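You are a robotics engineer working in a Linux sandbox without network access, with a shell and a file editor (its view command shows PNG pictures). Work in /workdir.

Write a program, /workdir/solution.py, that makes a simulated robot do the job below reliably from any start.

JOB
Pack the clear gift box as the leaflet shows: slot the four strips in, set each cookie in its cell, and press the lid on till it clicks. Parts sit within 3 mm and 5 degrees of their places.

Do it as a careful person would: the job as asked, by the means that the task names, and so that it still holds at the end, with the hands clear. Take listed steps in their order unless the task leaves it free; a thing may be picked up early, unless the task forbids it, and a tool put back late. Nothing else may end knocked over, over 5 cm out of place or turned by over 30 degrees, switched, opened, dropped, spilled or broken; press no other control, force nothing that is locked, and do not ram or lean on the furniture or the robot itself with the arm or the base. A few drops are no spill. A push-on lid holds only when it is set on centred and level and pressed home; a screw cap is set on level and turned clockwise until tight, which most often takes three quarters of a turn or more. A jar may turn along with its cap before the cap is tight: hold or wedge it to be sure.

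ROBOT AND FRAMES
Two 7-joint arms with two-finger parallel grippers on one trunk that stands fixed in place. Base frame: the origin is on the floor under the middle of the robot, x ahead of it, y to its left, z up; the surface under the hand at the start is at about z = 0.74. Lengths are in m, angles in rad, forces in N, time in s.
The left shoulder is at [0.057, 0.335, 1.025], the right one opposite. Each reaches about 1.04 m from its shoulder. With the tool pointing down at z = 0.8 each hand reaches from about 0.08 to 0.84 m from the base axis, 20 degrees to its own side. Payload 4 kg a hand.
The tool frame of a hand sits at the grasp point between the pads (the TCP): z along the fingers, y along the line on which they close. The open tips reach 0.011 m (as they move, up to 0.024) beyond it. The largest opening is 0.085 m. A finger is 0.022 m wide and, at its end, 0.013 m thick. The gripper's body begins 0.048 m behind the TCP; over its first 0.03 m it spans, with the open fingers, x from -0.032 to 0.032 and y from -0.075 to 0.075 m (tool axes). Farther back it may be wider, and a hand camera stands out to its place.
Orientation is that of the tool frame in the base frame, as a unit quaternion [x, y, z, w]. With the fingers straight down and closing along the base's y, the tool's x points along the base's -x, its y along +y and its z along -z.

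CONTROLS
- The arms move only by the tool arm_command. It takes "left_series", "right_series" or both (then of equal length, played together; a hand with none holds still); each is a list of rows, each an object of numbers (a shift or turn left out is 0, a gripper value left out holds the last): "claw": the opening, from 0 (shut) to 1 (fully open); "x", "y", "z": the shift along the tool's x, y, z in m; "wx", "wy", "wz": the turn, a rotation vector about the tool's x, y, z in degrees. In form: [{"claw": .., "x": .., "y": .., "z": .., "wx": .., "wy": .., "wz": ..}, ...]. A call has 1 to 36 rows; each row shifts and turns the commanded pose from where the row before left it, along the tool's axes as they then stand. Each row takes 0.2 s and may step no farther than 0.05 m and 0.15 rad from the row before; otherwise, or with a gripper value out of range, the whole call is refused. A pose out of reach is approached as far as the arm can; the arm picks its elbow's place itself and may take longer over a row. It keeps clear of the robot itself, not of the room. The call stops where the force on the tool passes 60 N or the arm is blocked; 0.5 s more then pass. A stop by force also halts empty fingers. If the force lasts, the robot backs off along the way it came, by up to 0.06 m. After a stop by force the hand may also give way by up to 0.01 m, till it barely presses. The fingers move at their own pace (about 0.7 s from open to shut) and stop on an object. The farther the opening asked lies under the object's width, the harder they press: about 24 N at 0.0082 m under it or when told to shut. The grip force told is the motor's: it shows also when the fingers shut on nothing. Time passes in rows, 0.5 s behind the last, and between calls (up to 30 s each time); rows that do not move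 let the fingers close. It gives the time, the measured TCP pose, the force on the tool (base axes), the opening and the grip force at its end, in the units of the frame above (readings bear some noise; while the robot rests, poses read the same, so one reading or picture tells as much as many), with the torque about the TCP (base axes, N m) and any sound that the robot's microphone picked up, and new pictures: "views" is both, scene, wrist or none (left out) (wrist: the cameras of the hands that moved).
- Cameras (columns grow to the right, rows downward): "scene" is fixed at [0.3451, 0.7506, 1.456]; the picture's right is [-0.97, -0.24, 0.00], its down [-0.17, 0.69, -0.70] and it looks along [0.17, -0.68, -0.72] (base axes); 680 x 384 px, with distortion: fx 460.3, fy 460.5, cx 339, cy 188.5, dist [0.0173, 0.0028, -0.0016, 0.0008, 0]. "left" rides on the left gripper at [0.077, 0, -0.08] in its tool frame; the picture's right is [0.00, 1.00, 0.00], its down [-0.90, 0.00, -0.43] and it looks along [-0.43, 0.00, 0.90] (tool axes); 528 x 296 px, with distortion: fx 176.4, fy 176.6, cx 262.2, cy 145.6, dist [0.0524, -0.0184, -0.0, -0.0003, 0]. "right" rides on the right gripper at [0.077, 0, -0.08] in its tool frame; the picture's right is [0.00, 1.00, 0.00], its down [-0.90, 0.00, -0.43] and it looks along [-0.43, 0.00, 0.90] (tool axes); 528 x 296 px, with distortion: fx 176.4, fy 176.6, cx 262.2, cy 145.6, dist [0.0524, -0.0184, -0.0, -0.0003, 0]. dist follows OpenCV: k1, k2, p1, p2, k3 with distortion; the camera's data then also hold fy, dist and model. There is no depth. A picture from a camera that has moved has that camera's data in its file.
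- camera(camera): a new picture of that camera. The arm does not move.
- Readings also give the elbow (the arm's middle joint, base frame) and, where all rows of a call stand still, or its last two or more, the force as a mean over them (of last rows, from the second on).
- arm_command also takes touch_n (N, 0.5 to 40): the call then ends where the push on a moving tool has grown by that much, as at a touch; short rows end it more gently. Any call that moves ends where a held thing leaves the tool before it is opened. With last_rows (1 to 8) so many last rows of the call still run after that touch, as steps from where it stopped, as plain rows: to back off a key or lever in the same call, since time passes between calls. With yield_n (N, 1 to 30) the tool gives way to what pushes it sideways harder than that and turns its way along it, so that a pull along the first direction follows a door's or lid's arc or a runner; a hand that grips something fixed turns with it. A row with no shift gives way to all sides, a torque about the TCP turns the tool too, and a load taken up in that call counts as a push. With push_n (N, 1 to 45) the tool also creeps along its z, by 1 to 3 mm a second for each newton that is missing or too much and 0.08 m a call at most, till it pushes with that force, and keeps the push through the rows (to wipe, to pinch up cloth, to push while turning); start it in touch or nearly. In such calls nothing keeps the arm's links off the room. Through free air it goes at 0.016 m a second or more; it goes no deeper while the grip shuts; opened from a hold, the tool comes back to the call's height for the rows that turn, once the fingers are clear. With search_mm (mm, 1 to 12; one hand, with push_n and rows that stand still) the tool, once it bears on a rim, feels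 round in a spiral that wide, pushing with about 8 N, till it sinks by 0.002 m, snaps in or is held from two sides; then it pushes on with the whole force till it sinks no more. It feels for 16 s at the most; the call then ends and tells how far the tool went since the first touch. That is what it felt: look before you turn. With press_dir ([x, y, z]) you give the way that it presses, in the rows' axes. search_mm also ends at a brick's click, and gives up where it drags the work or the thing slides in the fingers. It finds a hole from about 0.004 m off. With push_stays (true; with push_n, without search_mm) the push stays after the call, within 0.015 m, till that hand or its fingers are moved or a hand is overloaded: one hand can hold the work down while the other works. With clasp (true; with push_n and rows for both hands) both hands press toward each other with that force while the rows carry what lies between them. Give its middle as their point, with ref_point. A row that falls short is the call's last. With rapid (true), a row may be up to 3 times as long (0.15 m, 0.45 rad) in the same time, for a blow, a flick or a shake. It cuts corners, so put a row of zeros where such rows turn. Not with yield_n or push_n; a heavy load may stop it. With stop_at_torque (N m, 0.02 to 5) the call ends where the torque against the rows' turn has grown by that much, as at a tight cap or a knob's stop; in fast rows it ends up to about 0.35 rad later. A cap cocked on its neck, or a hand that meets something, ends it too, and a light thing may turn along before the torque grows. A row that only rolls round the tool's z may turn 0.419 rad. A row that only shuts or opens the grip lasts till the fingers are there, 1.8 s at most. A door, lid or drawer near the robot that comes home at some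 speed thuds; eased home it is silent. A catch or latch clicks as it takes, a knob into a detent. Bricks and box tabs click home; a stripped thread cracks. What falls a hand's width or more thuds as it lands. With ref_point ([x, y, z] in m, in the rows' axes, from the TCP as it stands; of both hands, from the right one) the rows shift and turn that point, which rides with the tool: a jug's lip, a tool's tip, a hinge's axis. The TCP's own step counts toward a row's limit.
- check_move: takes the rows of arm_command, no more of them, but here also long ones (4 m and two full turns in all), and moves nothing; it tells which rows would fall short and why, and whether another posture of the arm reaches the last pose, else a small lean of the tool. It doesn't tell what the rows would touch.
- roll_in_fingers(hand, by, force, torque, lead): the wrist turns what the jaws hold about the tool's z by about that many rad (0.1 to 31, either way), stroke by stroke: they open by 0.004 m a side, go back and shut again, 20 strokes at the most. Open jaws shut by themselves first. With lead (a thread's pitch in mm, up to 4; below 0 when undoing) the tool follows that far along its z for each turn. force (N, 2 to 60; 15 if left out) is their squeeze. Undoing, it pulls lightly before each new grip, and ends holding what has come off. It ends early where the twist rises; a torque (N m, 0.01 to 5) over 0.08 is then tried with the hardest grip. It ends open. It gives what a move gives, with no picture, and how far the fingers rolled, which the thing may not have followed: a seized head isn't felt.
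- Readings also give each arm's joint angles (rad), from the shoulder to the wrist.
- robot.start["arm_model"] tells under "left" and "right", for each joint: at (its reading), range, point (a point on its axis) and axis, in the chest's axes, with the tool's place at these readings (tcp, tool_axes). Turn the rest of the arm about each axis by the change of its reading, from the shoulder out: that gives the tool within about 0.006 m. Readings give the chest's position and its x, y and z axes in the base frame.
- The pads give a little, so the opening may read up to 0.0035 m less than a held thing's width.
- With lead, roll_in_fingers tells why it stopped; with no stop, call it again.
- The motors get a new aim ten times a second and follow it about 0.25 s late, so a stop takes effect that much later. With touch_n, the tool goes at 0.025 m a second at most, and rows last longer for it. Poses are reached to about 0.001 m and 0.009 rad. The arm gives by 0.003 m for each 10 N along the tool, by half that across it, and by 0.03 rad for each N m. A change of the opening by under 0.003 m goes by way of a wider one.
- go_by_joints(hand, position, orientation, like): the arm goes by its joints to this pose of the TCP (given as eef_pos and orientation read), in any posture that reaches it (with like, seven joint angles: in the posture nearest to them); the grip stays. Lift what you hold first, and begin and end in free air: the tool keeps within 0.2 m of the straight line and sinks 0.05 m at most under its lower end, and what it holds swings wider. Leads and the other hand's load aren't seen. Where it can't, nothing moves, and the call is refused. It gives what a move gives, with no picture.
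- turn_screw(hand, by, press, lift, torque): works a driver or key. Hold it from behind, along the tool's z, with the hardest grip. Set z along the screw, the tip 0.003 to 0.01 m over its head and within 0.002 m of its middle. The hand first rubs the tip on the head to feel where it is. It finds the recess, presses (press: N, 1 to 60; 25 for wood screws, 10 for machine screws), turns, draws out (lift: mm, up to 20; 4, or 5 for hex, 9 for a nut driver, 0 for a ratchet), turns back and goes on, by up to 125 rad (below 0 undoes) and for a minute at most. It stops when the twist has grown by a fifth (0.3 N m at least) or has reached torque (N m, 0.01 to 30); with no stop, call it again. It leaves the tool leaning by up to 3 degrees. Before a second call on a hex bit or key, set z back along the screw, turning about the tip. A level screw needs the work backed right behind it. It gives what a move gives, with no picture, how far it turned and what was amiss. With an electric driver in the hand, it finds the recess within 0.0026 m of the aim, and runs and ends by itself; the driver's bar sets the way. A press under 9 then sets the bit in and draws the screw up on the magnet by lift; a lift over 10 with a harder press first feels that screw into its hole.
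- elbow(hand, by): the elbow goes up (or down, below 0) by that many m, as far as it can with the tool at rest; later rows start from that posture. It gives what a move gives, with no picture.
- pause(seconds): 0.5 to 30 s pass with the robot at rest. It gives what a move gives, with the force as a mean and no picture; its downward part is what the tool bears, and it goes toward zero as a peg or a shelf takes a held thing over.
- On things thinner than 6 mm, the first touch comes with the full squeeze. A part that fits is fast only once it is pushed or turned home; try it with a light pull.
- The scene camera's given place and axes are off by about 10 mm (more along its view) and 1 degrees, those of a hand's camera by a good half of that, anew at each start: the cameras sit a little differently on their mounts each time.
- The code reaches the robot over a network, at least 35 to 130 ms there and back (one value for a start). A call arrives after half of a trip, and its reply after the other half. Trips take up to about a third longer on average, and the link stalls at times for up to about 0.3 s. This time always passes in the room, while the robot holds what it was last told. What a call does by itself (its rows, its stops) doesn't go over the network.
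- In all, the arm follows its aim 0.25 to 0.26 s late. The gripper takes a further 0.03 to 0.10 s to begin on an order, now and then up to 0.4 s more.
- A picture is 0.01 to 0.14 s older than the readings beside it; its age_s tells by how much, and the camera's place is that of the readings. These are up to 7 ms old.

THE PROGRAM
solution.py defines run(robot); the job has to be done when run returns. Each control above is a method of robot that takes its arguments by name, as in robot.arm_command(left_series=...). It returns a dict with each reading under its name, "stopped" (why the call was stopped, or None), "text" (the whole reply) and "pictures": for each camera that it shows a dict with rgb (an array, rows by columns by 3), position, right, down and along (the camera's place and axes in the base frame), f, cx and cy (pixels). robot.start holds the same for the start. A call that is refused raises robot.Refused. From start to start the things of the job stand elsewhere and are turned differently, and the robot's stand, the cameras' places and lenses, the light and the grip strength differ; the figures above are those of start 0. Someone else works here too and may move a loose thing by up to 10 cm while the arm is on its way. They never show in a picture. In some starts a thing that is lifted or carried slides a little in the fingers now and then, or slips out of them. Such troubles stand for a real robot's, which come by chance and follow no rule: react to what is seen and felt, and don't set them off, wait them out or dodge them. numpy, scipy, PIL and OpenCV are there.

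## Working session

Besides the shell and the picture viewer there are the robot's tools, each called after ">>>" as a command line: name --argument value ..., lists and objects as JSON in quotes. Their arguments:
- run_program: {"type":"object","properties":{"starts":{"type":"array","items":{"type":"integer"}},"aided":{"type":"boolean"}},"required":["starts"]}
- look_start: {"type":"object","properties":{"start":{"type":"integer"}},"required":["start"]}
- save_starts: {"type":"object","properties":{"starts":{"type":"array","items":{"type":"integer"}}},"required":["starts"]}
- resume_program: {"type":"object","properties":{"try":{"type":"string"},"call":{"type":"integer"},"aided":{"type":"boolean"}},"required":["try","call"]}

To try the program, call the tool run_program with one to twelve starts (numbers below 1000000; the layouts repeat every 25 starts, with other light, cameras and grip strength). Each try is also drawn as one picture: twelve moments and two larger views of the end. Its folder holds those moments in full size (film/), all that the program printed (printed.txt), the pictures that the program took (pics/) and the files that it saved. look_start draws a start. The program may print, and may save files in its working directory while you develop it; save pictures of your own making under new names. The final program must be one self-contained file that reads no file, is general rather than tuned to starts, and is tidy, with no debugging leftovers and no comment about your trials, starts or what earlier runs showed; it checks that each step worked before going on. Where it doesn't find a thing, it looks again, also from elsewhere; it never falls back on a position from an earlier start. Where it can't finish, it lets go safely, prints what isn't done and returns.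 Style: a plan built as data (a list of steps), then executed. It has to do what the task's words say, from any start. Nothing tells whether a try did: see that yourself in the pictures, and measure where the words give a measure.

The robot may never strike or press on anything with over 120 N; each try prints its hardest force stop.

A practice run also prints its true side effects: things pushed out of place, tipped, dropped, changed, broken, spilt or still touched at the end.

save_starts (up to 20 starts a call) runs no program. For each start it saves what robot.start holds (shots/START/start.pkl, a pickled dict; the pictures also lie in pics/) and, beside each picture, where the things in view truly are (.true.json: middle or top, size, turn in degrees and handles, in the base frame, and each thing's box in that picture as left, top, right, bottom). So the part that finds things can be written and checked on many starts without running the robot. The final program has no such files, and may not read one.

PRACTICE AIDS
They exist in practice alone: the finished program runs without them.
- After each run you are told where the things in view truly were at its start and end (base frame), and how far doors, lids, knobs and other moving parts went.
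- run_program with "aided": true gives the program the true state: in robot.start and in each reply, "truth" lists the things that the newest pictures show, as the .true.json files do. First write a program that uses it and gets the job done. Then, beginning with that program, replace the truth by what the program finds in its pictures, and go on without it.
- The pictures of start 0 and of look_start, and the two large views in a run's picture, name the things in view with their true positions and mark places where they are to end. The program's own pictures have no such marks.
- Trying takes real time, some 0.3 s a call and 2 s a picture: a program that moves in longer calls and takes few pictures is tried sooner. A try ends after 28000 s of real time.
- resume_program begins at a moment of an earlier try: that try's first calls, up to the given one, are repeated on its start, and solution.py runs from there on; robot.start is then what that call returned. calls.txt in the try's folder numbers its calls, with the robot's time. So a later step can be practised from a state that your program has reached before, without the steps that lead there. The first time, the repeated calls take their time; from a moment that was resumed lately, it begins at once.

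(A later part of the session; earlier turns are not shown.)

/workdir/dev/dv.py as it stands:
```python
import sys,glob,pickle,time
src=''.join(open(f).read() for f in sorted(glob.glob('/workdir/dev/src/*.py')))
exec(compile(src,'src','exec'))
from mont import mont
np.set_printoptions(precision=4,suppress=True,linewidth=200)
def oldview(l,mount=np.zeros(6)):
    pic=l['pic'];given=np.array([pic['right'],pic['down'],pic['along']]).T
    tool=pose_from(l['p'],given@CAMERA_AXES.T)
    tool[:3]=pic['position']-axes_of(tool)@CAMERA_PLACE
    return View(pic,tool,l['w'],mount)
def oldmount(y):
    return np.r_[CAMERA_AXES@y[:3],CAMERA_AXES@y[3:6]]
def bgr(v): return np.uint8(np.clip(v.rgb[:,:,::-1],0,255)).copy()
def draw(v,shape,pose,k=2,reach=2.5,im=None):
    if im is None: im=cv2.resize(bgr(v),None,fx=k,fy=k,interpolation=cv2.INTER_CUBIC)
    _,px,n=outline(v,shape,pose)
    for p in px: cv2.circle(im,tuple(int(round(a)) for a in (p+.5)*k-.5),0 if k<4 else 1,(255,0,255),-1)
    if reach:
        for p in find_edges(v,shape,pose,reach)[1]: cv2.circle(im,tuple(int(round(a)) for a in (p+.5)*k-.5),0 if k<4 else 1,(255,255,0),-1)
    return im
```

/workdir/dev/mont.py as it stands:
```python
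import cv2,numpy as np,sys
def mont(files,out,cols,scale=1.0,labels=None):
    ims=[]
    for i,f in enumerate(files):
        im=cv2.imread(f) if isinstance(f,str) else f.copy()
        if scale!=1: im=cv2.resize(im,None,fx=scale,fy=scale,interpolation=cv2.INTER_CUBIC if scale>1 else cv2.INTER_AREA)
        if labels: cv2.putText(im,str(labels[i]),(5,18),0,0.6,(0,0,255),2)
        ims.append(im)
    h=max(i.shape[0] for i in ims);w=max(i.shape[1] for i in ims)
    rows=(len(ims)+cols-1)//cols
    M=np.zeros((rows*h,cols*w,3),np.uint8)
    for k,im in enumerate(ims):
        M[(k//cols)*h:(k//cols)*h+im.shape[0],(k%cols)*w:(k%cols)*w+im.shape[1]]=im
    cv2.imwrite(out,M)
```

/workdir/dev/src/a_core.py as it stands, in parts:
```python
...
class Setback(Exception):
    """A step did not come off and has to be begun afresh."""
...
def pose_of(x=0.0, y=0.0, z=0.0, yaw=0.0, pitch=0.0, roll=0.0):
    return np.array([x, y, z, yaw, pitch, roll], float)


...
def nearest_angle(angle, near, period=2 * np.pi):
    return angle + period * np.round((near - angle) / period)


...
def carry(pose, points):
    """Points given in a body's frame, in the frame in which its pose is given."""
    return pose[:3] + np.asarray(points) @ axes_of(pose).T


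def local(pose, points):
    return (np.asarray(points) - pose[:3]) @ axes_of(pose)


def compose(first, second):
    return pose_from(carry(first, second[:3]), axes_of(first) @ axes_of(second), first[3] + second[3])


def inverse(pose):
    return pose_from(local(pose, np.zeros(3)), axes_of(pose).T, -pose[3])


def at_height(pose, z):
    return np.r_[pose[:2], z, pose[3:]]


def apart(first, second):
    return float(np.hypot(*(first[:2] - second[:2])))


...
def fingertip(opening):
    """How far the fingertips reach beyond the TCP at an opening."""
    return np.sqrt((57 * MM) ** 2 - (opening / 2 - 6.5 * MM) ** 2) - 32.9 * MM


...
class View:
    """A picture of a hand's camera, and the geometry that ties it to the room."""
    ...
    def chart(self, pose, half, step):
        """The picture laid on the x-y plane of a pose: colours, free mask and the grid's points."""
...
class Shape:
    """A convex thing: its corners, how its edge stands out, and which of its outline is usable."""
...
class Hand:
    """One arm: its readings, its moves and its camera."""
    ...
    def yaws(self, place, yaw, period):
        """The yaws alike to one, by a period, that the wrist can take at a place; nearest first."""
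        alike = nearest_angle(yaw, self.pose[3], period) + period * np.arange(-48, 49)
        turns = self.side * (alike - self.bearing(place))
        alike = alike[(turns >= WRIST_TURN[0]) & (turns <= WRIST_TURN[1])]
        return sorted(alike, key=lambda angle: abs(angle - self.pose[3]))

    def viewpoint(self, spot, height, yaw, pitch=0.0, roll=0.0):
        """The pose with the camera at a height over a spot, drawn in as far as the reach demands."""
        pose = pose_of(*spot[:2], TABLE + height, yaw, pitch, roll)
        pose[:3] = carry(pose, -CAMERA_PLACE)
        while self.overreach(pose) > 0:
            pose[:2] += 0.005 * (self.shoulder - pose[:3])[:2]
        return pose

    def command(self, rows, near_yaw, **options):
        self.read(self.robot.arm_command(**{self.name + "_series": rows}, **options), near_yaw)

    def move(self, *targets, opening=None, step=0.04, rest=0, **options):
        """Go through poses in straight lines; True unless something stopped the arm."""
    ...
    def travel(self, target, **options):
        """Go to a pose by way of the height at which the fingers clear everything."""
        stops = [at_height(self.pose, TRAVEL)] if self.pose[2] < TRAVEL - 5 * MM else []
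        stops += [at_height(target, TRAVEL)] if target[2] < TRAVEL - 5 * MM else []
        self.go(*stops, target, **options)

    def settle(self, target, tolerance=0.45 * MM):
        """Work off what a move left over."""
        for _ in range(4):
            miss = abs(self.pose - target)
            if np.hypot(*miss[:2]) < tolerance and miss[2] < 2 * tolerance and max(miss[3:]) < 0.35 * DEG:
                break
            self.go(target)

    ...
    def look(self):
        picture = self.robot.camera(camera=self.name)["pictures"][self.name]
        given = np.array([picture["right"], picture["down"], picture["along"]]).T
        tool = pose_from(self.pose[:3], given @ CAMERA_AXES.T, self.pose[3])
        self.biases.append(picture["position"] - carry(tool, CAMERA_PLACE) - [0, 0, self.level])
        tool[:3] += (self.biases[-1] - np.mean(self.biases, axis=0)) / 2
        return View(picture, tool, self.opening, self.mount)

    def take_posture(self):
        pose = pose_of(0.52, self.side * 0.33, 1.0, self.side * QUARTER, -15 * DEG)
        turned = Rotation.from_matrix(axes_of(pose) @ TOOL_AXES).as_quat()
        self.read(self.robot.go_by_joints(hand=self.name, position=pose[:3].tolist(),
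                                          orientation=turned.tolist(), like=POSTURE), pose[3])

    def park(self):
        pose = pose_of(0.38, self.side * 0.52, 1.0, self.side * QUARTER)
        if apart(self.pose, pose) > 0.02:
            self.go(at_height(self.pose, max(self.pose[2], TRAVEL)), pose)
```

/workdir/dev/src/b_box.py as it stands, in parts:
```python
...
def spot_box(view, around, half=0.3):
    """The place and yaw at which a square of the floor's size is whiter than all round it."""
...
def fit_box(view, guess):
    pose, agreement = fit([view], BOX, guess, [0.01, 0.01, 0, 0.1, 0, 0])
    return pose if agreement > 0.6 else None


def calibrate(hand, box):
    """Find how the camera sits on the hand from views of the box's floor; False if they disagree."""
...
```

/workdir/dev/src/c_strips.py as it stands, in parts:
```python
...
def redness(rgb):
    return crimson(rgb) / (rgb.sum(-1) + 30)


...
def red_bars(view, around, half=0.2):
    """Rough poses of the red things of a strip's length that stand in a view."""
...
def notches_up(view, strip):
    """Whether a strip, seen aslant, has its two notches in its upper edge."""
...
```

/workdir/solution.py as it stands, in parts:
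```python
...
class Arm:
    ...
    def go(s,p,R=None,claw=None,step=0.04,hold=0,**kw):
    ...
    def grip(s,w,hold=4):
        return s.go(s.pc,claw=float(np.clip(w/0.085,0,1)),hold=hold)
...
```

View /workdir/dev/m1.png

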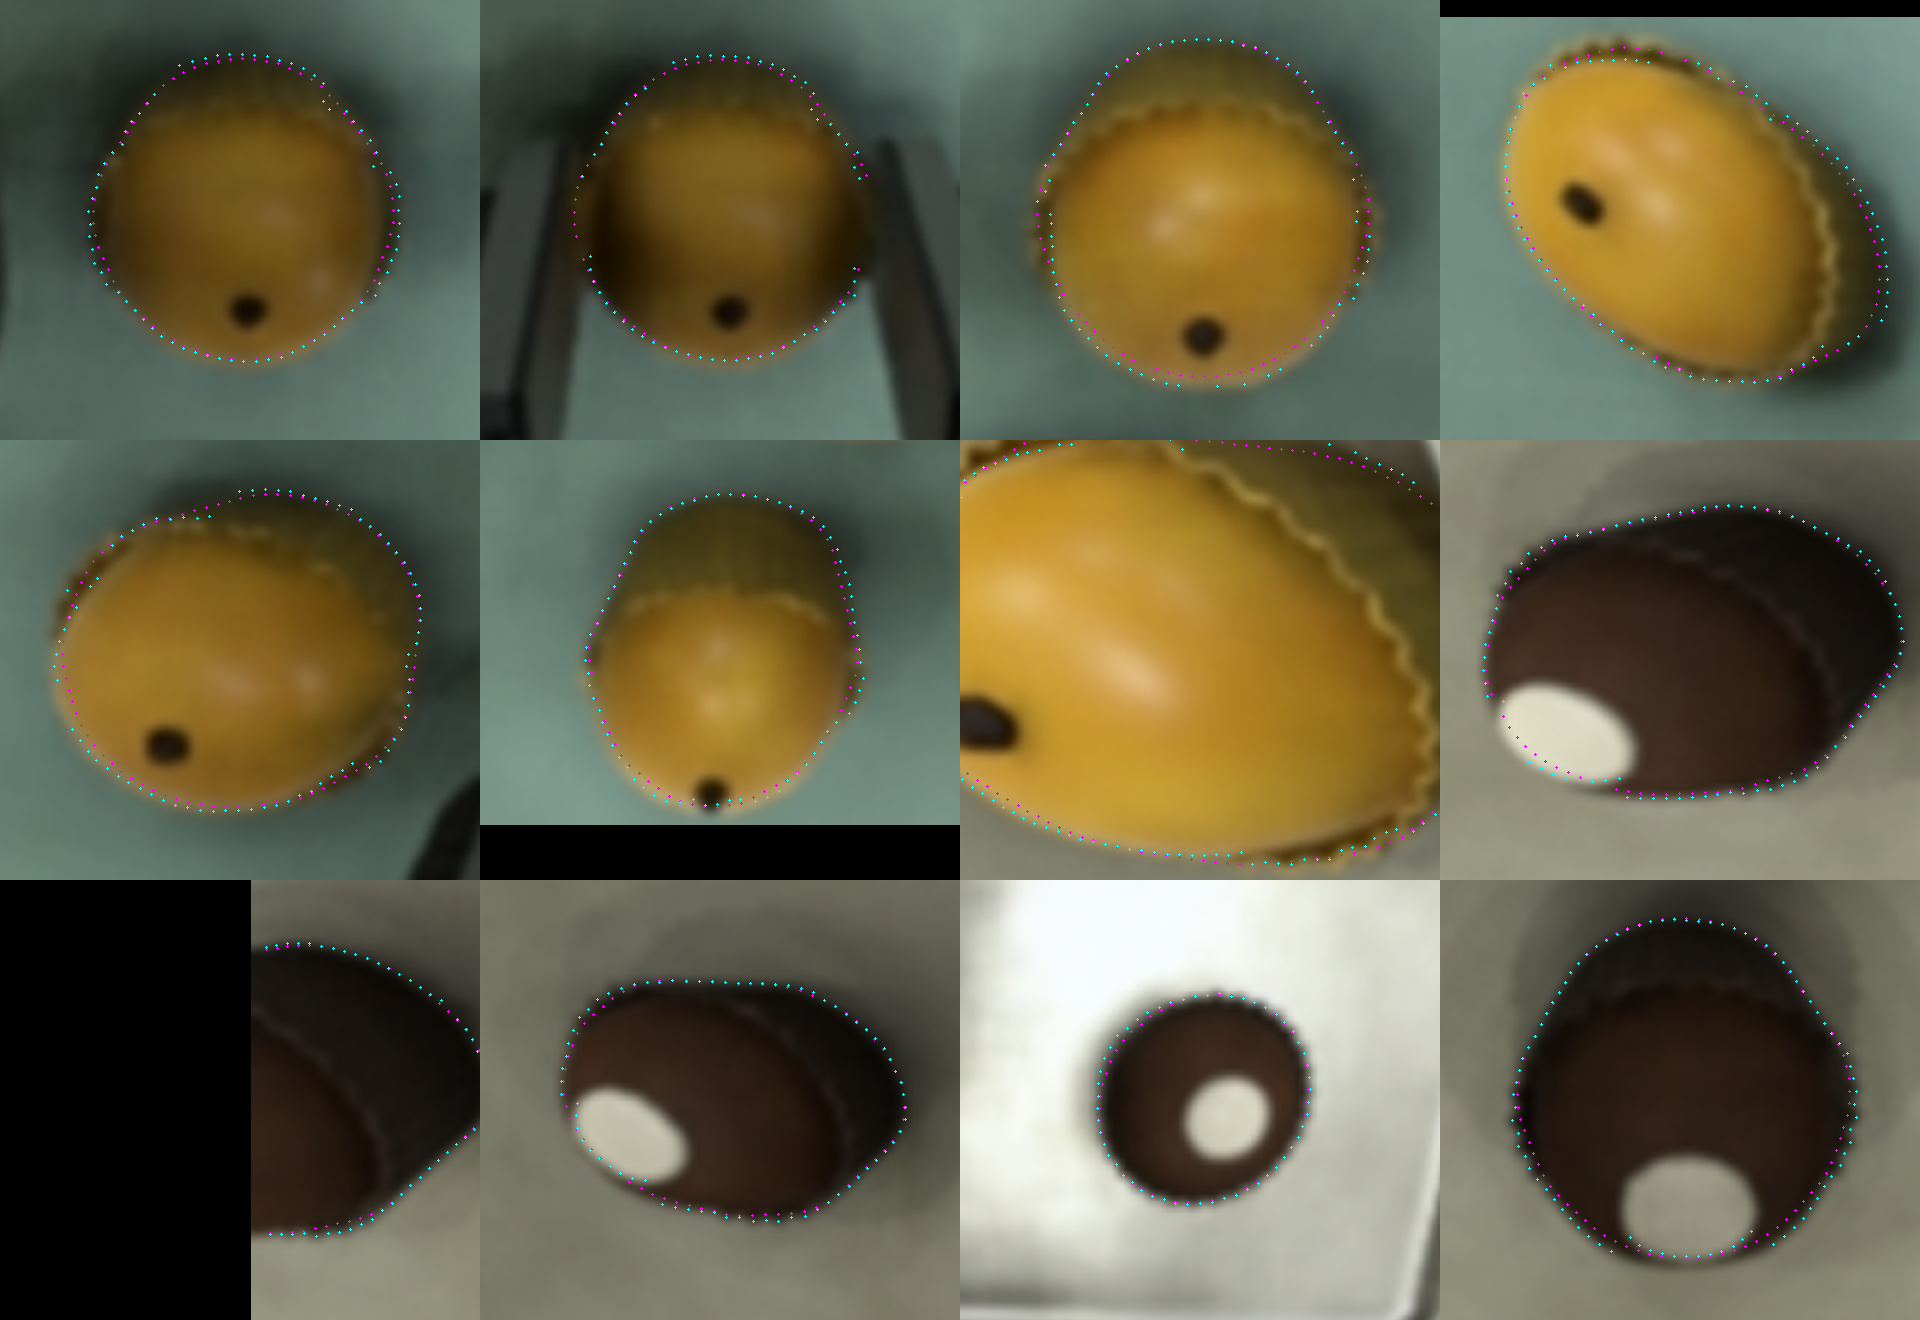

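```bash
cd /workdir/dev; cat > exp1.py <<'E'
def lathe(profile,n=40):
    a=np.linspace(0,2*np.pi,n,endpoint=False)
    return np.array([(r*np.cos(t),r*np.sin(t),z) for r,z in profile for t in a])*MM
def differs(i,o): return np.linalg.norm(i-o,axis=-1)/12
CK=Shape(lathe([(14.3,0),(17.7,12.5),(16,17),(12.5,21.5),(7.3,25.3),(3,26)]),differs)
def f(p): return np.r_[(p[:3]*1000).round(1),(p[3:]/DEG).round(1)]
class Packer:
    def __init__(self, robot):
        self.left, self.right = Hand(robot, "left"), Hand(robot, "right")
        self.box = None
        self.rack = np.array([0.63, 0.2])

    def see_box(self, hand, yaw=None):
        yaw = hand.pose[3] if yaw is None else yaw
        for _ in range(3):
            spot = carry(pose_of(*self.box[:3], yaw), [-0.045, 0, 0])
            hand.travel(hand.viewpoint(spot, 0.21, yaw))
            view = hand.look()
            box = fit_box(view, self.box)
            if box is not None:
                self.box = box
                return view
            print("box moved")
            self.box = spot_box(view, self.box)
        raise Setback("box")

    def prepare(self):
        for hand in (self.right, self.left):
            hand.take_posture()
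            hand.grip(WIDEST)
        self.right.park()
        hand = self.left
        hand.travel(hand.viewpoint([0.45, 0.02], 0.33, QUARTER, -15 * DEG))
        view = hand.look()
        self.box = spot_box(view, np.array([0.45, 0.1]))
        rgb, free, points = view.chart(pose_of(0.6, 0.2, RACK_TOP), 0.3, 2 * MM)
        self.rack = np.median(points[(redness(rgb) > 0.25) & free], axis=0)[:2]
        self.rack_yaw = QUARTER
        calibrate(hand, self.box)

    def strip(self, up, quarter, side, off=0):
        hand = self.left
        yaw = self.rack_yaw
        hand.travel(hand.viewpoint(carry(pose_of(*self.rack, 0, yaw), [-0.045, 0.07, 0]), 0.22, yaw), opening=WIDEST)
        view = hand.look()
        bars = [b for b in red_bars(view, self.rack) if abs(local(self.box, b[:3])[:2]).max() > 0.09]
        bars = sorted([b for b in bars if notches_up(view, b) == up], key=lambda b: apart(b, hand.shoulder))
        strip = bars[0]
        strip[3] = self.rack_yaw = hand.yaws(strip, strip[3], np.pi)[0]
        hand.travel(compose(strip, pose_of(z=0.032)), opening=STRIP_OPENING)
        strip, a = fit([hand.look()], STRIP, strip, [0.005, 0.005, 0, 0.05, 0, 0], (10, 5, 2.5))
        grasp = compose(strip, inverse(STRIP_HELD))
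        hand.go(grasp, step=0.01)
        hand.grip(0)
        print("grip", round(a, 2), f(hand.pose - grasp), hand.opening, hand.force)
        hand.go(at_height(hand.pose, TRAVEL), step=0.02)
        yaw = hand.yaws(self.box, self.box[3] + quarter * QUARTER, np.pi)[0]
        view = self.see_box(hand, yaw)
        def held(view):
            p, a = fit([view], STRIP, compose(view.tool, STRIP_HELD), [0.005, 0.002, 0, 0.02, 0, 0], (10, 5, 2.5))
            h = compose(inverse(view.tool), p)
            print("held", f(h), round(a, 2), hand.opening)
            return h
        h = held(view)
        seat = compose(self.box, compose(pose_of(yaw=quarter * QUARTER), pose_of(off, side * GROOVE, STRIP_HEIGHT)))
        seat[3] = nearest_angle(seat[3], yaw, np.pi)
        home = compose(seat, inverse(h))
        hover = at_height(home, home[2] + RIM - FLOOR + 3 * MM)
        hand.go(hover)
        hand.settle(hover)
        print("hover", f(hand.pose - hover), hand.torque)
        held(hand.look())
        ok = hand.move(at_height(hand.pose, hover[2] - 8 * MM), step=MM, touch_n=2)
        print("in", ok, f(hand.pose - home), hand.force, hand.torque)
        if not ok:
            hand.go(hover)
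            hand.look()
            home = compose(home, pose_of(-np.sign(local(pose_of(yaw=yaw), hand.pose[:3] - self.box[:3])[0]) * abs(off or MM)))
            hover = at_height(home, hover[2]); hand.settle(hover)
            ok = hand.move(at_height(hand.pose, hover[2] - 8 * MM), step=MM, touch_n=2)
            print("in", ok, f(hand.pose - home), hand.force, hand.torque)
        ok = hand.move(at_height(home, home[2] - 3 * MM), step=1.5 * MM, touch_n=4)
        print("home", ok, f(hand.pose - home), hand.force, hand.torque)
        hand.grip(14 * MM)
        hand.go(at_height(hand.pose, TRAVEL))

    def cookie(self, xyz, cell, tips, tip_above=0.009):
        hand = self.left
        c = pose_of(*xyz)
        yaw = hand.yaws(c, QUARTER + 20 * DEG, np.pi)[0]
        hand.travel(hand.viewpoint(c, 0.16, yaw), opening=0.048)
        v1 = hand.look()
        hand.travel(pose_of(*c[:2], TABLE + 0.06, yaw))
        v2 = hand.look()
        c, a = fit([v1, v2], CK, c, [0.004, 0.004, 0.003, 0, 0, 0])
        grasp = pose_of(*c[:2], xyz[2] + tip_above + fingertip(0.035), yaw)
        hand.go(grasp, step=0.01); hand.settle(grasp)
        e = hand.pose - grasp
        hand.grip(0)
        hand.look()
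        print("cookie", f(c)[:3], round(a, 2), f(e)[:3], hand.opening, hand.force)
        hand.go(at_height(hand.pose, TRAVEL), step=0.02)
        q = 0 if cell[0] and not cell[1] else 1
        yaw = hand.yaws(self.box, self.box[3] + q * QUARTER, np.pi)[0]
        self.see_box(hand, yaw)
        seat = compose(self.box, pose_of(cell[0] * CELL, cell[1] * CELL))
        drop = pose_of(*seat[:2], tips + fingertip(0.035), yaw)
        hand.travel(drop, step=0.02); hand.settle(drop)
        hand.look()
        e = hand.pose - drop; F = hand.force
        hand.grip(0.042)
        hand.go(hand.viewpoint(seat, 0.15, yaw))
        c, a = fit([hand.look()], CK, seat, [0.004, 0.004, 0, 0, 0, 0], (10, 5, 2.5))
        print("  drop", cell, f(e)[:3], F, "landed", (local(self.box, c[:3])[:2] * 1000 - np.array(cell) * 53.3).round(1), round(a, 2))


def run(robot):
    P = Packer(robot)
    P.prepare()
    P.strip(True, 1, 1); P.strip(True, 1, -1, 0.0016); P.strip(False, 0, 1); P.strip(False, 0, -1)
    C = [t for t in robot.camera(camera="scene")["truth"] if "cookie" in t["name"]]
    C = sorted(C, key=lambda t: apart(np.array(t["centre"]), P.left.shoulder))
    C = [t for t in C if apart(np.array(t["centre"]), P.left.shoulder) < 0.71]
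    for t, cell in zip(C, [(0, 0), (1, 1), (1, 0), (-1, -1), (0, 1), (1, -1), (-1, 0), (-1, 1), (0, -1)]):
        P.cookie(t["centre"][:2] + [t["foot_top_z"][0]], cell, (RIM if all(cell) else STRIP_TOP) + 0.002)
    P.left.park()
E
cat > wrap.py <<'E'


# ---- development wrapper: logs every call and view
import pickle as _pickle, traceback as _traceback
np.set_printoptions(precision=4, suppress=True, linewidth=200)
_run = run
_VIEWS, _CALLS = [], []
_look = Hand.look
def _logged_look(self):
    view = _look(self)
    rep = _CALLS[-1][2]
    _VIEWS.append(dict(n=len(_CALLS), hand=self.name, tool=view.tool.copy(), opening=view.opening, mount=view.mount.copy(),
                       pic=rep["pictures"][self.name], truth=rep.get("truth"),
                       where=[f.name for f in _traceback.extract_stack()[-5:-1]]))
    return view
Hand.look = _logged_look
class _Robot:
    def __init__(self, robot):
        self._robot, self.start, self.Refused = robot, robot.start, robot.Refused
    def __getattr__(self, name):
        def call(**kw):
            rep = getattr(self._robot, name)(**kw)
            _CALLS.append((name, kw, rep))
            return rep
        return call
def run(robot):
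    try:
        _run(_Robot(robot))
    finally:
        _pickle.dump(dict(views=_VIEWS, calls=[(n, k, {a: b for a, b in r.items() if a != "pictures"}) for n, k, r in _CALLS]), open("log.pkl", "wb"))
E
cat src/*.py exp1.py wrap.py > ../solution.py
```

```text
(no output)
```

>>> run_program --starts '[0,1]' --aided true

```text
start 0: the program crashed; ended at 36 s after 23 calls; force stops 0; side effects: none; picture: runs/011_start0/film.png
truly, at the start (base frame, m): clear gift box middle [0.453, 0.119, 0.758], turned -87.0 degrees; red divider strip middle [0.632, 0.225, 0.76], turned -72.0 degrees; red divider strip middle [0.664, 0.235, 0.76], turned -72.0 degrees; red divider strip middle [0.695, 0.245, 0.76], turned -72.0 degrees; red divider strip middle [0.727, 0.255, 0.76], turned -72.0 degrees; white sugar cookie middle [0.371, -0.147, 0.753], turned -7.0 degrees; yellow pineapple cookie middle [0.556, -0.184, 0.753], turned 94.0 degrees; yellow pineapple cookie middle [0.568, -0.008, 0.757], turned -157.0 degrees; yellow pineapple cookie middle [0.686, 0.074, 0.753], turned -41.0 degrees; yellow pineapple cookie middle [0.622, 0.092, 0.753], turned 75.0 degrees; brown cocoa cookie middle [0.447, -0.039, 0.757], turned 90.0 degrees; brown cocoa cookie middle [0.435, -0.188, 0.753], turned -86.0 degrees; brown cocoa cookie middle [0.692, -0.021, 0.757], turned 144.0 degrees; brown cocoa cookie middle [0.78, -0.119, 0.753], turned -171.0 degrees; clear square lid middle [0.495, 0.342, 0.76], turned 2.0 degrees; blue grooved ring middle [0.533, -0.281, 0.765], turned -90.0 degrees
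truly, at the end (base frame, m): clear gift box middle [0.453, 0.119, 0.758], turned -87.0 degrees; red divider strip middle [0.632, 0.225, 0.76], turned -72.0 degrees; red divider strip middle [0.664, 0.235, 0.76], turned -72.0 degrees; red divider strip middle [0.695, 0.245, 0.76], turned -72.0 degrees; red divider strip middle [0.727, 0.255, 0.76], turned -72.0 degrees; white sugar cookie middle [0.371, -0.147, 0.753], turned -7.0 degrees; yellow pineapple cookie middle [0.556, -0.184, 0.753], turned 94.0 degrees; yellow pineapple cookie middle [0.568, -0.008, 0.757], turned -157.0 degrees; yellow pineapple cookie middle [0.686, 0.074, 0.753], turned -41.0 degrees; yellow pineapple cookie middle [0.622, 0.092, 0.753], turned 75.0 degrees; brown cocoa cookie middle [0.447, -0.039, 0.757], turned 90.0 degrees; brown cocoa cookie middle [0.435, -0.188, 0.753], turned -86.0 degrees; brown cocoa cookie middle [0.692, -0.021, 0.757], turned 144.0 degrees; clear square lid middle [0.495, 0.342, 0.76], turned 2.0 degrees; wooden strip rack middle [0.679, 0.24, 0.749], turned -72.0 degrees; green dotted ring middle [0.447, -0.453, 0.765], turned -90.0 degrees
DEV calib left [452.4 118.6 743.9  55.2  -0.    0. ] [ -3.2  -1.7  -2.7  -0.    3.8 -15.1] 0.99
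DEV notch [0.01 0.01]
DEV notch [0.01 0.14]
DEV notch [0.01 0.18]
Traceback (most recent call last):
  File "solution.py", line 623, in run
    _run(_Robot(robot))
    ~~~~^^^^^^^^^^^^^^^
  File "solution.py", line 589, in run
    P.strip(True, 1, 1); P.strip(True, 1, -1, 0.0016); P.strip(False, 0, 1); P.strip(False, 0, -1)
    ~~~~~~~^^^^^^^^^^^^
  File "solution.py", line 517, in strip
    strip = bars[0]
            ~~~~^^^
IndexError: list index out of range

start 1: the program crashed; ended at 61 s after 42 calls; force stops 0; side effects: none; picture: runs/011_start1/film.png
truly, at the start (base frame, m): clear gift box middle [0.358, -0.011, 0.758], turned -90.0 degrees; red divider strip middle [0.521, 0.102, 0.76], turned -76.0 degrees; red divider strip middle [0.553, 0.11, 0.76], turned -76.0 degrees; red divider strip middle [0.585, 0.118, 0.76], turned -76.0 degrees; red divider strip middle [0.617, 0.127, 0.76], turned -76.0 degrees; white sugar cookie middle [0.499, -0.011, 0.753], turned 19.0 degrees; yellow pineapple cookie middle [0.565, -0.187, 0.757], turned -25.0 degrees; yellow pineapple cookie middle [0.381, -0.21, 0.757], turned 165.0 degrees; yellow pineapple cookie middle [0.329, -0.327, 0.753], turned -138.0 degrees; yellow pineapple cookie middle [0.452, -0.181, 0.757], turned -130.0 degrees; brown cocoa cookie middle [0.264, -0.259, 0.753], turned 110.0 degrees; brown cocoa cookie middle [0.725, -0.28, 0.753], turned -175.0 degrees; brown cocoa cookie middle [0.512, -0.331, 0.753], turned 151.0 degrees; brown cocoa cookie middle [0.636, -0.327, 0.753], turned -167.0 degrees; clear square lid middle [0.361, 0.188, 0.76], turned -96.0 degrees; wooden strip rack middle [0.569, 0.114, 0.749], turned -76.0 degrees
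truly, at the end (base frame, m): clear gift box middle [0.359, -0.011, 0.758], turned -90.0 degrees; red divider strip middle [0.518, 0.101, 0.76], turned -75.0 degrees; red divider strip middle [0.333, -0.011, 0.756], turned -90.0 degrees; red divider strip middle [0.582, 0.118, 0.76], turned -75.0 degrees; red divider strip middle [0.614, 0.126, 0.76], turned -75.0 degrees; white sugar cookie middle [0.499, -0.011, 0.753], turned 19.0 degrees; yellow pineapple cookie middle [0.381, -0.21, 0.757], turned 165.0 degrees; yellow pineapple cookie middle [0.329, -0.327, 0.753], turned -138.0 degrees; yellow pineapple cookie middle [0.452, -0.181, 0.757], turned -130.0 degrees; brown cocoa cookie middle [0.725, -0.28, 0.753], turned -175.0 degrees; brown cocoa cookie middle [0.512, -0.331, 0.753], turned 151.0 degrees; clear square lid middle [0.361, 0.188, 0.76], turned -96.0 degrees; wooden strip rack middle [0.566, 0.113, 0.749], turned -75.0 degrees; yellow fluted disc middle [0.347, -0.517, 0.761], turned -90.0 degrees; yellow fluted disc middle [0.433, -0.517, 0.761], turned -90.0 degrees; green dotted ring middle [0.347, -0.603, 0.765], turned -90.0 degrees
DEV calib left [357.5 -10.8 743.9   6.6  -0.    0. ] [ 8.2 -3.4 -5.1 -2.3  0.4 -3.4] 0.98
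DEV notch [0.09 0.02]
DEV notch [0.01 0.15]
DEV notch [0.01 0.2 ]
grip 0.82 [-1.1 -1.7  0.5  0.2  0.3 -0.2] 0.0031 [0.2 0.3 0. ]
held [ 1.2 -0.  -9.   0.  -0.  -0. ] 0.56 0.0031
hover [-0.7 -1.3 -1.1 -0.  -0.1 -0.1] [0.09 0.   0.  ]
held [ 1.  0. -9. -0. -0.  0.] 0.58 0.0031
in True [-1.   0.3 25.2  0.1 -0.2 -0.1] [-0.4  0.2  0.4] [-0.03 -0.03 -0.01]
home False [ 2.1 -0.7 -0.7  0.1  0.2 -0.2] [0.6 0.8 0.2] [ 0.03 -0.04  0.  ]
DEV notch [0.01 0.13]
DEV notch [0.01 0.15]
Traceback (most recent call last):
  File "solution.py", line 623, in run
    _run(_Robot(robot))
    ~~~~^^^^^^^^^^^^^^^
  File "solution.py", line 589, in run
    P.strip(True, 1, 1); P.strip(True, 1, -1, 0.0016); P.strip(False, 0, 1); P.strip(False, 0, -1)
                         ~~~~~~~^^^^^^^^^^^^^^^^^^^^^
  File "solution.py", line 517, in strip
    strip = bars[0]
            ~~~~^^^
IndexError: list index out of range
```

```bash
cd /workdir/dev; cat >> dv.py <<'E'
def load(run):
    d=pickle.load(open(glob.glob(f'/workdir/runs/{run}/log.pkl')[0],'rb'))
    V=[]
    for l in d['views']:
        v=View(l['pic'],l['tool'],l['opening'],l['mount']);v.l=l;V.append(v)
    return V,d['calls']
def f(p): return np.r_[(p[:3]*1000).round(1),(p[3:]/DEG).round(2)]
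def calls(C,a,b,hand='left'):
    prev=None
    for i,(n,k,r) in enumerate(C):
        if hand+'_eef_pos' not in r: 
            if a<=i+1<=b: print(i+1,n)
            continue
        R=Rotation.from_quat(r[hand+'_orientation']).as_matrix();p=np.array(r[hand+'_eef_pos'])
        if a<=i+1<=b and prev is not None:
            q,Q=prev[0].copy(),prev[1].copy()
            for row in k.get(hand+'_series',[]):
                q=q+Q@[row.get(c,0) for c in 'xyz'];Q=Q@Rotation.from_rotvec(np.radians([row.get(c,0) for c in('wx','wy','wz')])).as_matrix()
            print(i+1,n,len(k.get(hand+'_series',[])),'t',r['time'],'p',(p*1000).round(1),'asked',((q-prev[0])*1000).round(1),'err',((p-q)*1000).round(1),np.degrees(Rotation.from_matrix(R@Q.T).as_rotvec()).round(2),'F',r[hand+'_wrist_force'],r[hand+'_wrist_torque'],r[hand+'_grip_width'],(r['stopped'] or '')[:40])
        prev=p,R
E
python - <<'E'
from dv import *
V,C=load('011_start1')
calls(C,20,42)
V0,_=load('011_start0')
mont([bgr(v) for v in [V0[-1]]+V[8:]],'m1.png',3,1.2)
E
```

```text
20 arm_command 7 t 35.8 p [326.9 -21.3 846. ] asked [ 11.2 -25.    5.1] err [ 0.4  0.6 -1. ] [-0.25  0.1   0.55] F [0.1, 0.3, -0.5] [0.0, 0.0, 0.02] 0.0853 
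21 camera
22 arm_command 14 t 39.7 p [514.2 124.4 879.6] asked [187.1 147.3  32.7] err [ 0.2 -1.6  0.9] [ 0.32  0.32 -0.49] F [0.4, 0.2, 0.5] [0.01, -0.05, -0.01] 0.0853 
23 camera
24 arm_command 4 t 41.4 p [556.2 110.3 803.2] asked [ 40.3 -15.8 -76.9] err [1.7 1.7 0.5] [-0.12 -0.34  0.21] F [-0.3, 0.0, 0.9] [0.06, 0.02, 0.0] 0.0205 
25 camera
26 arm_command 3 t 42.6 p [550.3 108.  779.9] asked [ -4.3  -0.8 -23.5] err [-1.6 -1.5  0.2] [0.32 0.04 0.15] F [-1.0, 0.1, -0.6] [-0.03, -0.02, 0.05] 0.0205 
27 arm_command 1 t 43.6 p [550.8 107.8 780.2] asked [0. 0. 0.] err [ 0.5 -0.2  0.3] [ 0.02 -0.16 -0.  ] F [0.2, 0.3, 0.0] [0.01, -0.03, 0.04] 0.0031 
28 arm_command 3 t 44.7 p [551.9 108.8 834.2] asked [ 0.   0.  53.5] err [1.1 1.  0.5] [0. 0. 0.] F [0.7, 0.1, -0.1] [-0.02, 0.0, 0.01] 0.0031 
29 arm_command 6 t 46.5 p [350.4  15.3 869.9] asked [-199.4  -94.3   34.5] err [-2.1  0.8  1.2] [-0.16  0.16 -0.16] F [0.9, 0.2, -0.1] [-0.03, 0.05, 0.0] 0.0031 
30 camera
31 arm_command 2 t 47.7 p [333.2 -13.5 811.1] asked [-19.6 -27.7 -59.2] err [ 2.4 -1.1  0.4] [-0.16 -0.16 -0.01] F [1.2, 1.2, 0.2] [0.02, 0.02, 0.05] 0.0031 
32 arm_command 1 t 48.5 p [330.4 -12.6 811.1] asked [-2.4  1.1 -0.4] err [-0.4 -0.2  0.4] [ 0.32 -0.16  0.07] F [0.5, 0.8, -0.2] [0.03, 0.01, -0.03] 0.0031 
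33 arm_command 1 t 49.2 p [330.5 -12.  809.4] asked [ 0.4  0.2 -0.4] err [-0.3  0.4 -1.3] [-0.41  0.24  0.07] F [0.2, 1.0, -1.1] [0.01, -0.01, 0.03] 0.0031 
34 arm_command 1 t 50.0 p [331.  -11.8 811.6] asked [ 0.3 -0.4  1.3] err [0.2 0.6 0.9] [ 0.32  0.   -0.01] F [0.1, 0.7, 0.5] [0.01, 0.01, 0.02] 0.0031 
35 arm_command 1 t 50.7 p [330.1 -13.7 809.6] asked [-0.2 -0.6 -0.9] err [-0.7 -1.3 -1.1] [-0.08 -0.08 -0.01] F [-0.1, -0.6, 0.5] [0.09, 0.0, 0.0] 0.0031 
36 camera
37 arm_command 7 t 52.8 p [329.8 -12.1 802.1] asked [ 0.   0.  -6.9] err [-0.3  1.6 -0.6] [-0.16 -0.    0.08] F [-0.4, 0.2, 0.4] [-0.03, -0.03, -0.01] 0.0031 
38 arm_command 19 t 57.5 p [332.9 -13.1 776.2] asked [  1.   -0.3 -28.2] err [ 2.1 -0.7  2.3] [ 0.16 -0.16  0.07] F [0.6, 0.8, 0.2] [0.03, -0.04, 0.0] 0.0031 stopped in row 19 (left hand): the force
39 arm_command 1 t 58.4 p [332.9 -13.1 776.2] asked [0. 0. 0.] err [0. 0. 0.] [0. 0. 0.] F [-0.3, 0.0, 0.3] [0.02, -0.02, 0.0] 0.014 
40 arm_command 2 t 59.5 p [332.4 -12.8 832.8] asked [ 0.  -0.  57.5] err [-0.5  0.3 -0.9] [-0.08 -0.08 -0.  ] F [0.3, -0.1, 0.0] [0.03, 0.01, -0.02] 0.014 
41 arm_command 6 t 61.2 p [509.1 107.3 879.8] asked [175.8 120.3  45.9] err [ 0.9 -0.2  1.1] [-0.2   0.3  -0.11] F [1.0, 0.2, 0.4] [0.02, 0.01, 0.0] 0.0852 
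42 camera
```

View /workdir/dev/m1.png

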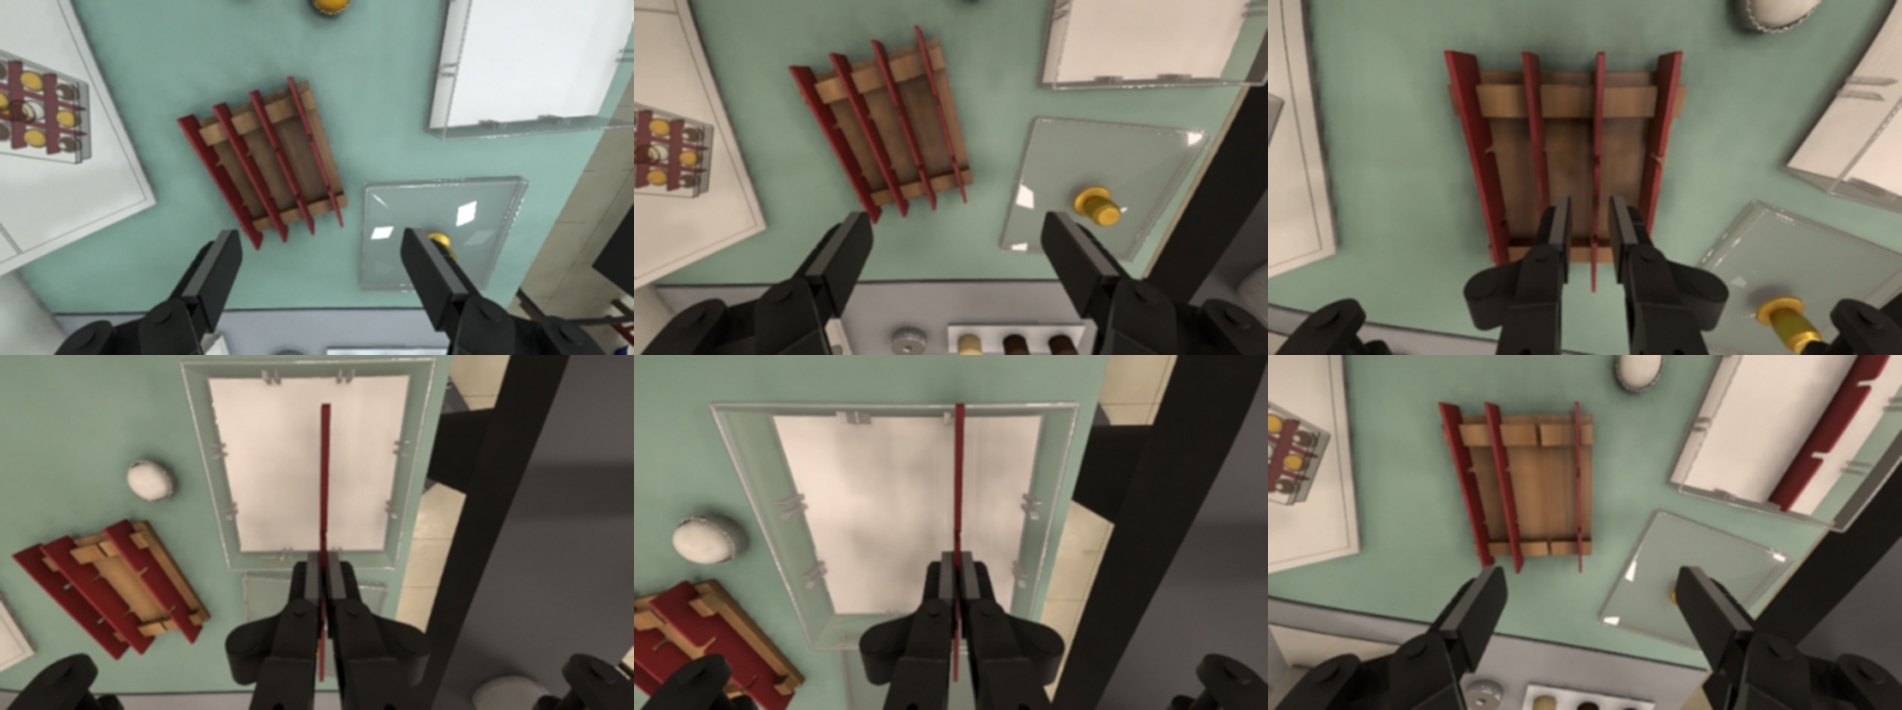

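```bash
cd /workdir/dev; cat > exp2.py <<'E'
import pickle
def run(robot):
    h=Hand(robot,'left');r=Hand(robot,'right');r.take_posture();h.take_posture()
    h.go(pose_of(0.45,0.12,0.86,QUARTER),opening=0.003)
    out={}
    def series(name,rowsf,n=30,**kw):
        P=[]
        for i in range(n):
            s=1 if i%2==0 else -1
            rows=rowsf(s);h.command(rows,QUARTER,**kw)
            P.append(np.r_[h.pose,sum(r.get('z',0) for r in rows),h.reply['time'],h.force,h.torque])
        out[name]=np.array(P)
    series('still1',lambda s:[dict(x=0.)],8)
    series('still10',lambda s:[dict(x=0.)]*10,8)
    series('z0.05',lambda s:[dict(z=s*0.00005)])
    series('z0.3',lambda s:[dict(z=s*0.0003)])
    series('z1',lambda s:[dict(z=s*0.001)])
    series('z4',lambda s:[dict(z=s*0.004)])
    series('z4x1',lambda s:[dict(z=s*0.001)]*4)
    series('z20',lambda s:[dict(z=s*0.02)])
    series('z20x1',lambda s:[dict(z=s*0.001)]*20)
    series('z4touch',lambda s:[dict(z=s*0.004)],touch_n=5)
    series('z4rest',lambda s:[dict(z=s*0.004)]+[dict(x=0.)]*5)
    pickle.dump(out,open('wander.pkl','wb'))
E
cat src/*.py exp2.py > ../solution.py
```

```text
(no output)
```

>>> run_program --starts '[3]'

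```text
start 3: the program ran to its end; ended at 399 s after 289 calls; force stops 0; side effects: none; picture: runs/012_start3/film.png
truly, at the start (base frame, m): 
truly, at the end (base frame, m):
```

```bash
cd /workdir/dev; python - <<'E'
from dv import *
o=pickle.load(open('../runs/012_start3/wander.pkl','rb'))
for k,P in o.items():
    e=P[:,:6].copy();e[:,2]+=np.cumsum(P[:,6]);e-=e.mean(0);e[:,:3]*=1000;e[:,3:]/=DEG
    print(k.ljust(8),'sd',e.std(0).round(2),'d1',np.diff(e,axis=0).std(0).round(2),'d2',(e[2:]-e[:-2]).std(0)[:3].round(2),'d4',(e[4:]-e[:-4]).std(0)[:3].round(2),'dt',np.diff(P[:,7]).mean().round(2),'F',P[:,8:].std(0).round(2))
print((o['z0.3'][:,:3]*1000-[450,120,860]).round(1).T)
E
```

```text
still1   sd [0.03 0.03 0.   0.   0.   0.  ] d1 [0.03 0.03 0.   0.   0.   0.  ] d2 [0.04 0.04 0.  ] d4 [0.04 0.04 0.  ] dt 0.76 F [0.53 0.49 0.5  0.01 0.01 0.03]
still10  sd [0. 0. 0. 0. 0. 0.] d1 [0. 0. 0. 0. 0. 0.] d2 [0. 0. 0.] d4 [0. 0. 0.] dt 2.54 F [0.42 0.42 0.57 0.02 0.02 0.01]
z0.05    sd [0.39 0.52 0.43 0.   0.   0.  ] d1 [0.32 0.42 0.4  0.   0.   0.  ] d2 [0.43 0.6  0.52] d4 [0.47 0.67 0.47] dt 0.74 F [0.53 0.51 0.53 0.02 0.02 0.02]
z0.3     sd [0.24 0.35 0.35 0.   0.02 0.03] d1 [0.18 0.22 0.46 0.   0.03 0.05] d2 [0.24 0.33 0.49] d4 [0.29 0.51 0.55] dt 0.75 F [0.54 0.56 0.58 0.02 0.02 0.02]
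z1       sd [0.36 0.38 0.42 0.   0.   0.04] d1 [0.44 0.4  0.52 0.   0.   0.06] d2 [0.46 0.52 0.4 ] d4 [0.61 0.58 0.52] dt 0.75 F [0.56 0.4  0.47 0.02 0.02 0.02]
z4       sd [0.43 0.4  0.38 0.   0.03 0.08] d1 [0.54 0.42 0.49 0.   0.04 0.14] d2 [0.61 0.5  0.6 ] d4 [0.57 0.62 0.5 ] dt 0.75 F [0.59 0.44 0.55 0.02 0.02 0.02]
z4x1     sd [0.39 0.26 0.43 0.   0.   0.08] d1 [0.6  0.27 0.7  0.   0.   0.14] d2 [0.5  0.36 0.53] d4 [0.51 0.28 0.71] dt 1.35 F [0.48 0.5  0.52 0.02 0.02 0.03]
z20      sd [0.84 0.88 0.53 0.05 0.04 0.09] d1 [0.71 0.79 0.81 0.05 0.06 0.12] d2 [0.93 1.13 0.67] d4 [1.24 1.13 0.73] dt 0.75 F [0.43 0.54 0.45 0.02 0.03 0.02]
z20x1    sd [0.36 0.43 0.45 0.   0.   0.  ] d1 [0.46 0.62 0.67 0.   0.   0.  ] d2 [0.52 0.58 0.62] d4 [0.51 0.64 0.68] dt 4.54 F [0.46 0.49 0.47 0.02 0.02 0.02]
z4touch  sd [0.5  0.41 0.58 0.   0.   0.  ] d1 [0.49 0.44 0.4  0.   0.   0.  ] d2 [0.66 0.53 0.56] d4 [0.72 0.63 0.79] dt 0.74 F [0.52 0.47 0.51 0.01 0.02 0.02]
z4rest   sd [0.32 0.36 0.33 0.   0.   0.  ] d1 [0.38 0.27 0.41 0.   0.   0.  ] d2 [0.45 0.34 0.49] d4 [0.49 0.35 0.46] dt 1.74 F [0.5  0.4  0.52 0.02 0.02 0.02]
[[-0.1 -0.1 -0.3 -0.3  0.2  0.1  0.1  0.1  0.   0.   0.   0.   0.   0.   0.3  0.5  0.4  0.4  0.4  0.4  0.4  0.4  0.3  0.1  0.2  0.2 -0.4 -0.2 -0.1 -0.1]
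 [-1.1 -1.1 -1.  -0.7  0.1  0.1  0.1  0.1 -0.5 -0.4 -0.5 -0.5 -0.5 -0.5 -1.  -0.9 -0.9 -0.9 -0.9 -0.9 -0.9 -0.9 -0.8 -0.8 -0.8 -0.8 -0.7 -0.8 -0.8 -0.8]
 [ 1.   1.   0.   0.9  0.   1.3  1.2  1.2  0.5  0.5  0.5  0.5  0.5  0.5  0.3  0.7  0.7  0.6  0.6  0.6  0.6  0.6 -0.6  0.6  0.6  0.6  0.6  0.3  0.4  0.4]]
```

```bash
cd /workdir/dev; cat > exp2.py <<'E'
import pickle
def run(robot):
    h=Hand(robot,'left');r=Hand(robot,'right');r.take_posture();h.take_posture()
    h.go(h.viewpoint([0.4525,0.09],0.16,93*DEG,-10*DEG),opening=0.085)
    def series(rowsf,n=16,**kw):
        for i in range(n):
            s=1 if i%2==0 else -1
            h.command(rowsf(s),QUARTER,**kw);h.look()
    series(lambda s:[dict(z=s*0.0003)])
    series(lambda s:[dict(x=s*0.0006)])
    series(lambda s:[dict(z=s*0.001)]*4)
    series(lambda s:[dict(wx=s*0.25)])
    series(lambda s:[dict(z=s*0.02)])
E
cat src/*.py exp2.py wrap.py > ../solution.py
```

```text
(no output)
```

>>> run_program --starts '[0]'

```text
start 0: the program ran to its end; ended at 94 s after 163 calls; force stops 0; side effects: none; picture: runs/013_start0/film.png
truly, at the start (base frame, m): clear gift box middle [0.453, 0.119, 0.758], turned -87.0 degrees; red divider strip middle [0.632, 0.225, 0.76], turned -72.0 degrees; red divider strip middle [0.664, 0.235, 0.76], turned -72.0 degrees; red divider strip middle [0.695, 0.245, 0.76], turned -72.0 degrees; red divider strip middle [0.727, 0.255, 0.76], turned -72.0 degrees; white sugar cookie middle [0.371, -0.147, 0.753], turned -7.0 degrees; yellow pineapple cookie middle [0.556, -0.184, 0.753], turned 94.0 degrees; yellow pineapple cookie middle [0.568, -0.008, 0.757], turned -157.0 degrees; yellow pineapple cookie middle [0.686, 0.074, 0.753], turned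 -41.0 degrees; yellow pineapple cookie middle [0.622, 0.092, 0.753], turned 75.0 degrees; brown cocoa cookie middle [0.447, -0.039, 0.757], turned 90.0 degrees; brown cocoa cookie middle [0.435, -0.188, 0.753], turned -86.0 degrees; brown cocoa cookie middle [0.692, -0.021, 0.757], turned 144.0 degrees; brown cocoa cookie middle [0.78, -0.119, 0.753], turned -171.0 degrees; clear square lid middle [0.495, 0.342, 0.76], turned 2.0 degrees; blue grooved ring middle [0.533, -0.281, 0.765], turned -90.0 degrees
truly, at the end (base frame, m): clear gift box middle [0.453, 0.119, 0.758], turned -87.0 degrees; red divider strip middle [0.632, 0.225, 0.76], turned -72.0 degrees; red divider strip middle [0.664, 0.235, 0.76], turned -72.0 degrees; red divider strip middle [0.695, 0.245, 0.76], turned -72.0 degrees; red divider strip middle [0.727, 0.255, 0.76], turned -72.0 degrees; white sugar cookie middle [0.371, -0.147, 0.753], turned -7.0 degrees; yellow pineapple cookie middle [0.556, -0.184, 0.753], turned 94.0 degrees; yellow pineapple cookie middle [0.568, -0.008, 0.757], turned -157.0 degrees; yellow pineapple cookie middle [0.686, 0.074, 0.753], turned -41.0 degrees; yellow pineapple cookie middle [0.622, 0.092, 0.753], turned 75.0 degrees; brown cocoa cookie middle [0.435, -0.188, 0.753], turned -86.0 degrees; brown cocoa cookie middle [0.692, -0.021, 0.757], turned 144.0 degrees; brown cocoa cookie middle [0.78, -0.119, 0.753], turned -171.0 degrees; clear square lid middle [0.495, 0.342, 0.76], turned 2.0 degrees; blue grooved ring middle [0.533, -0.281, 0.765], turned -90.0 degrees; yellow fluted disc middle [0.533, -0.367, 0.761], turned -90.0 degrees
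```

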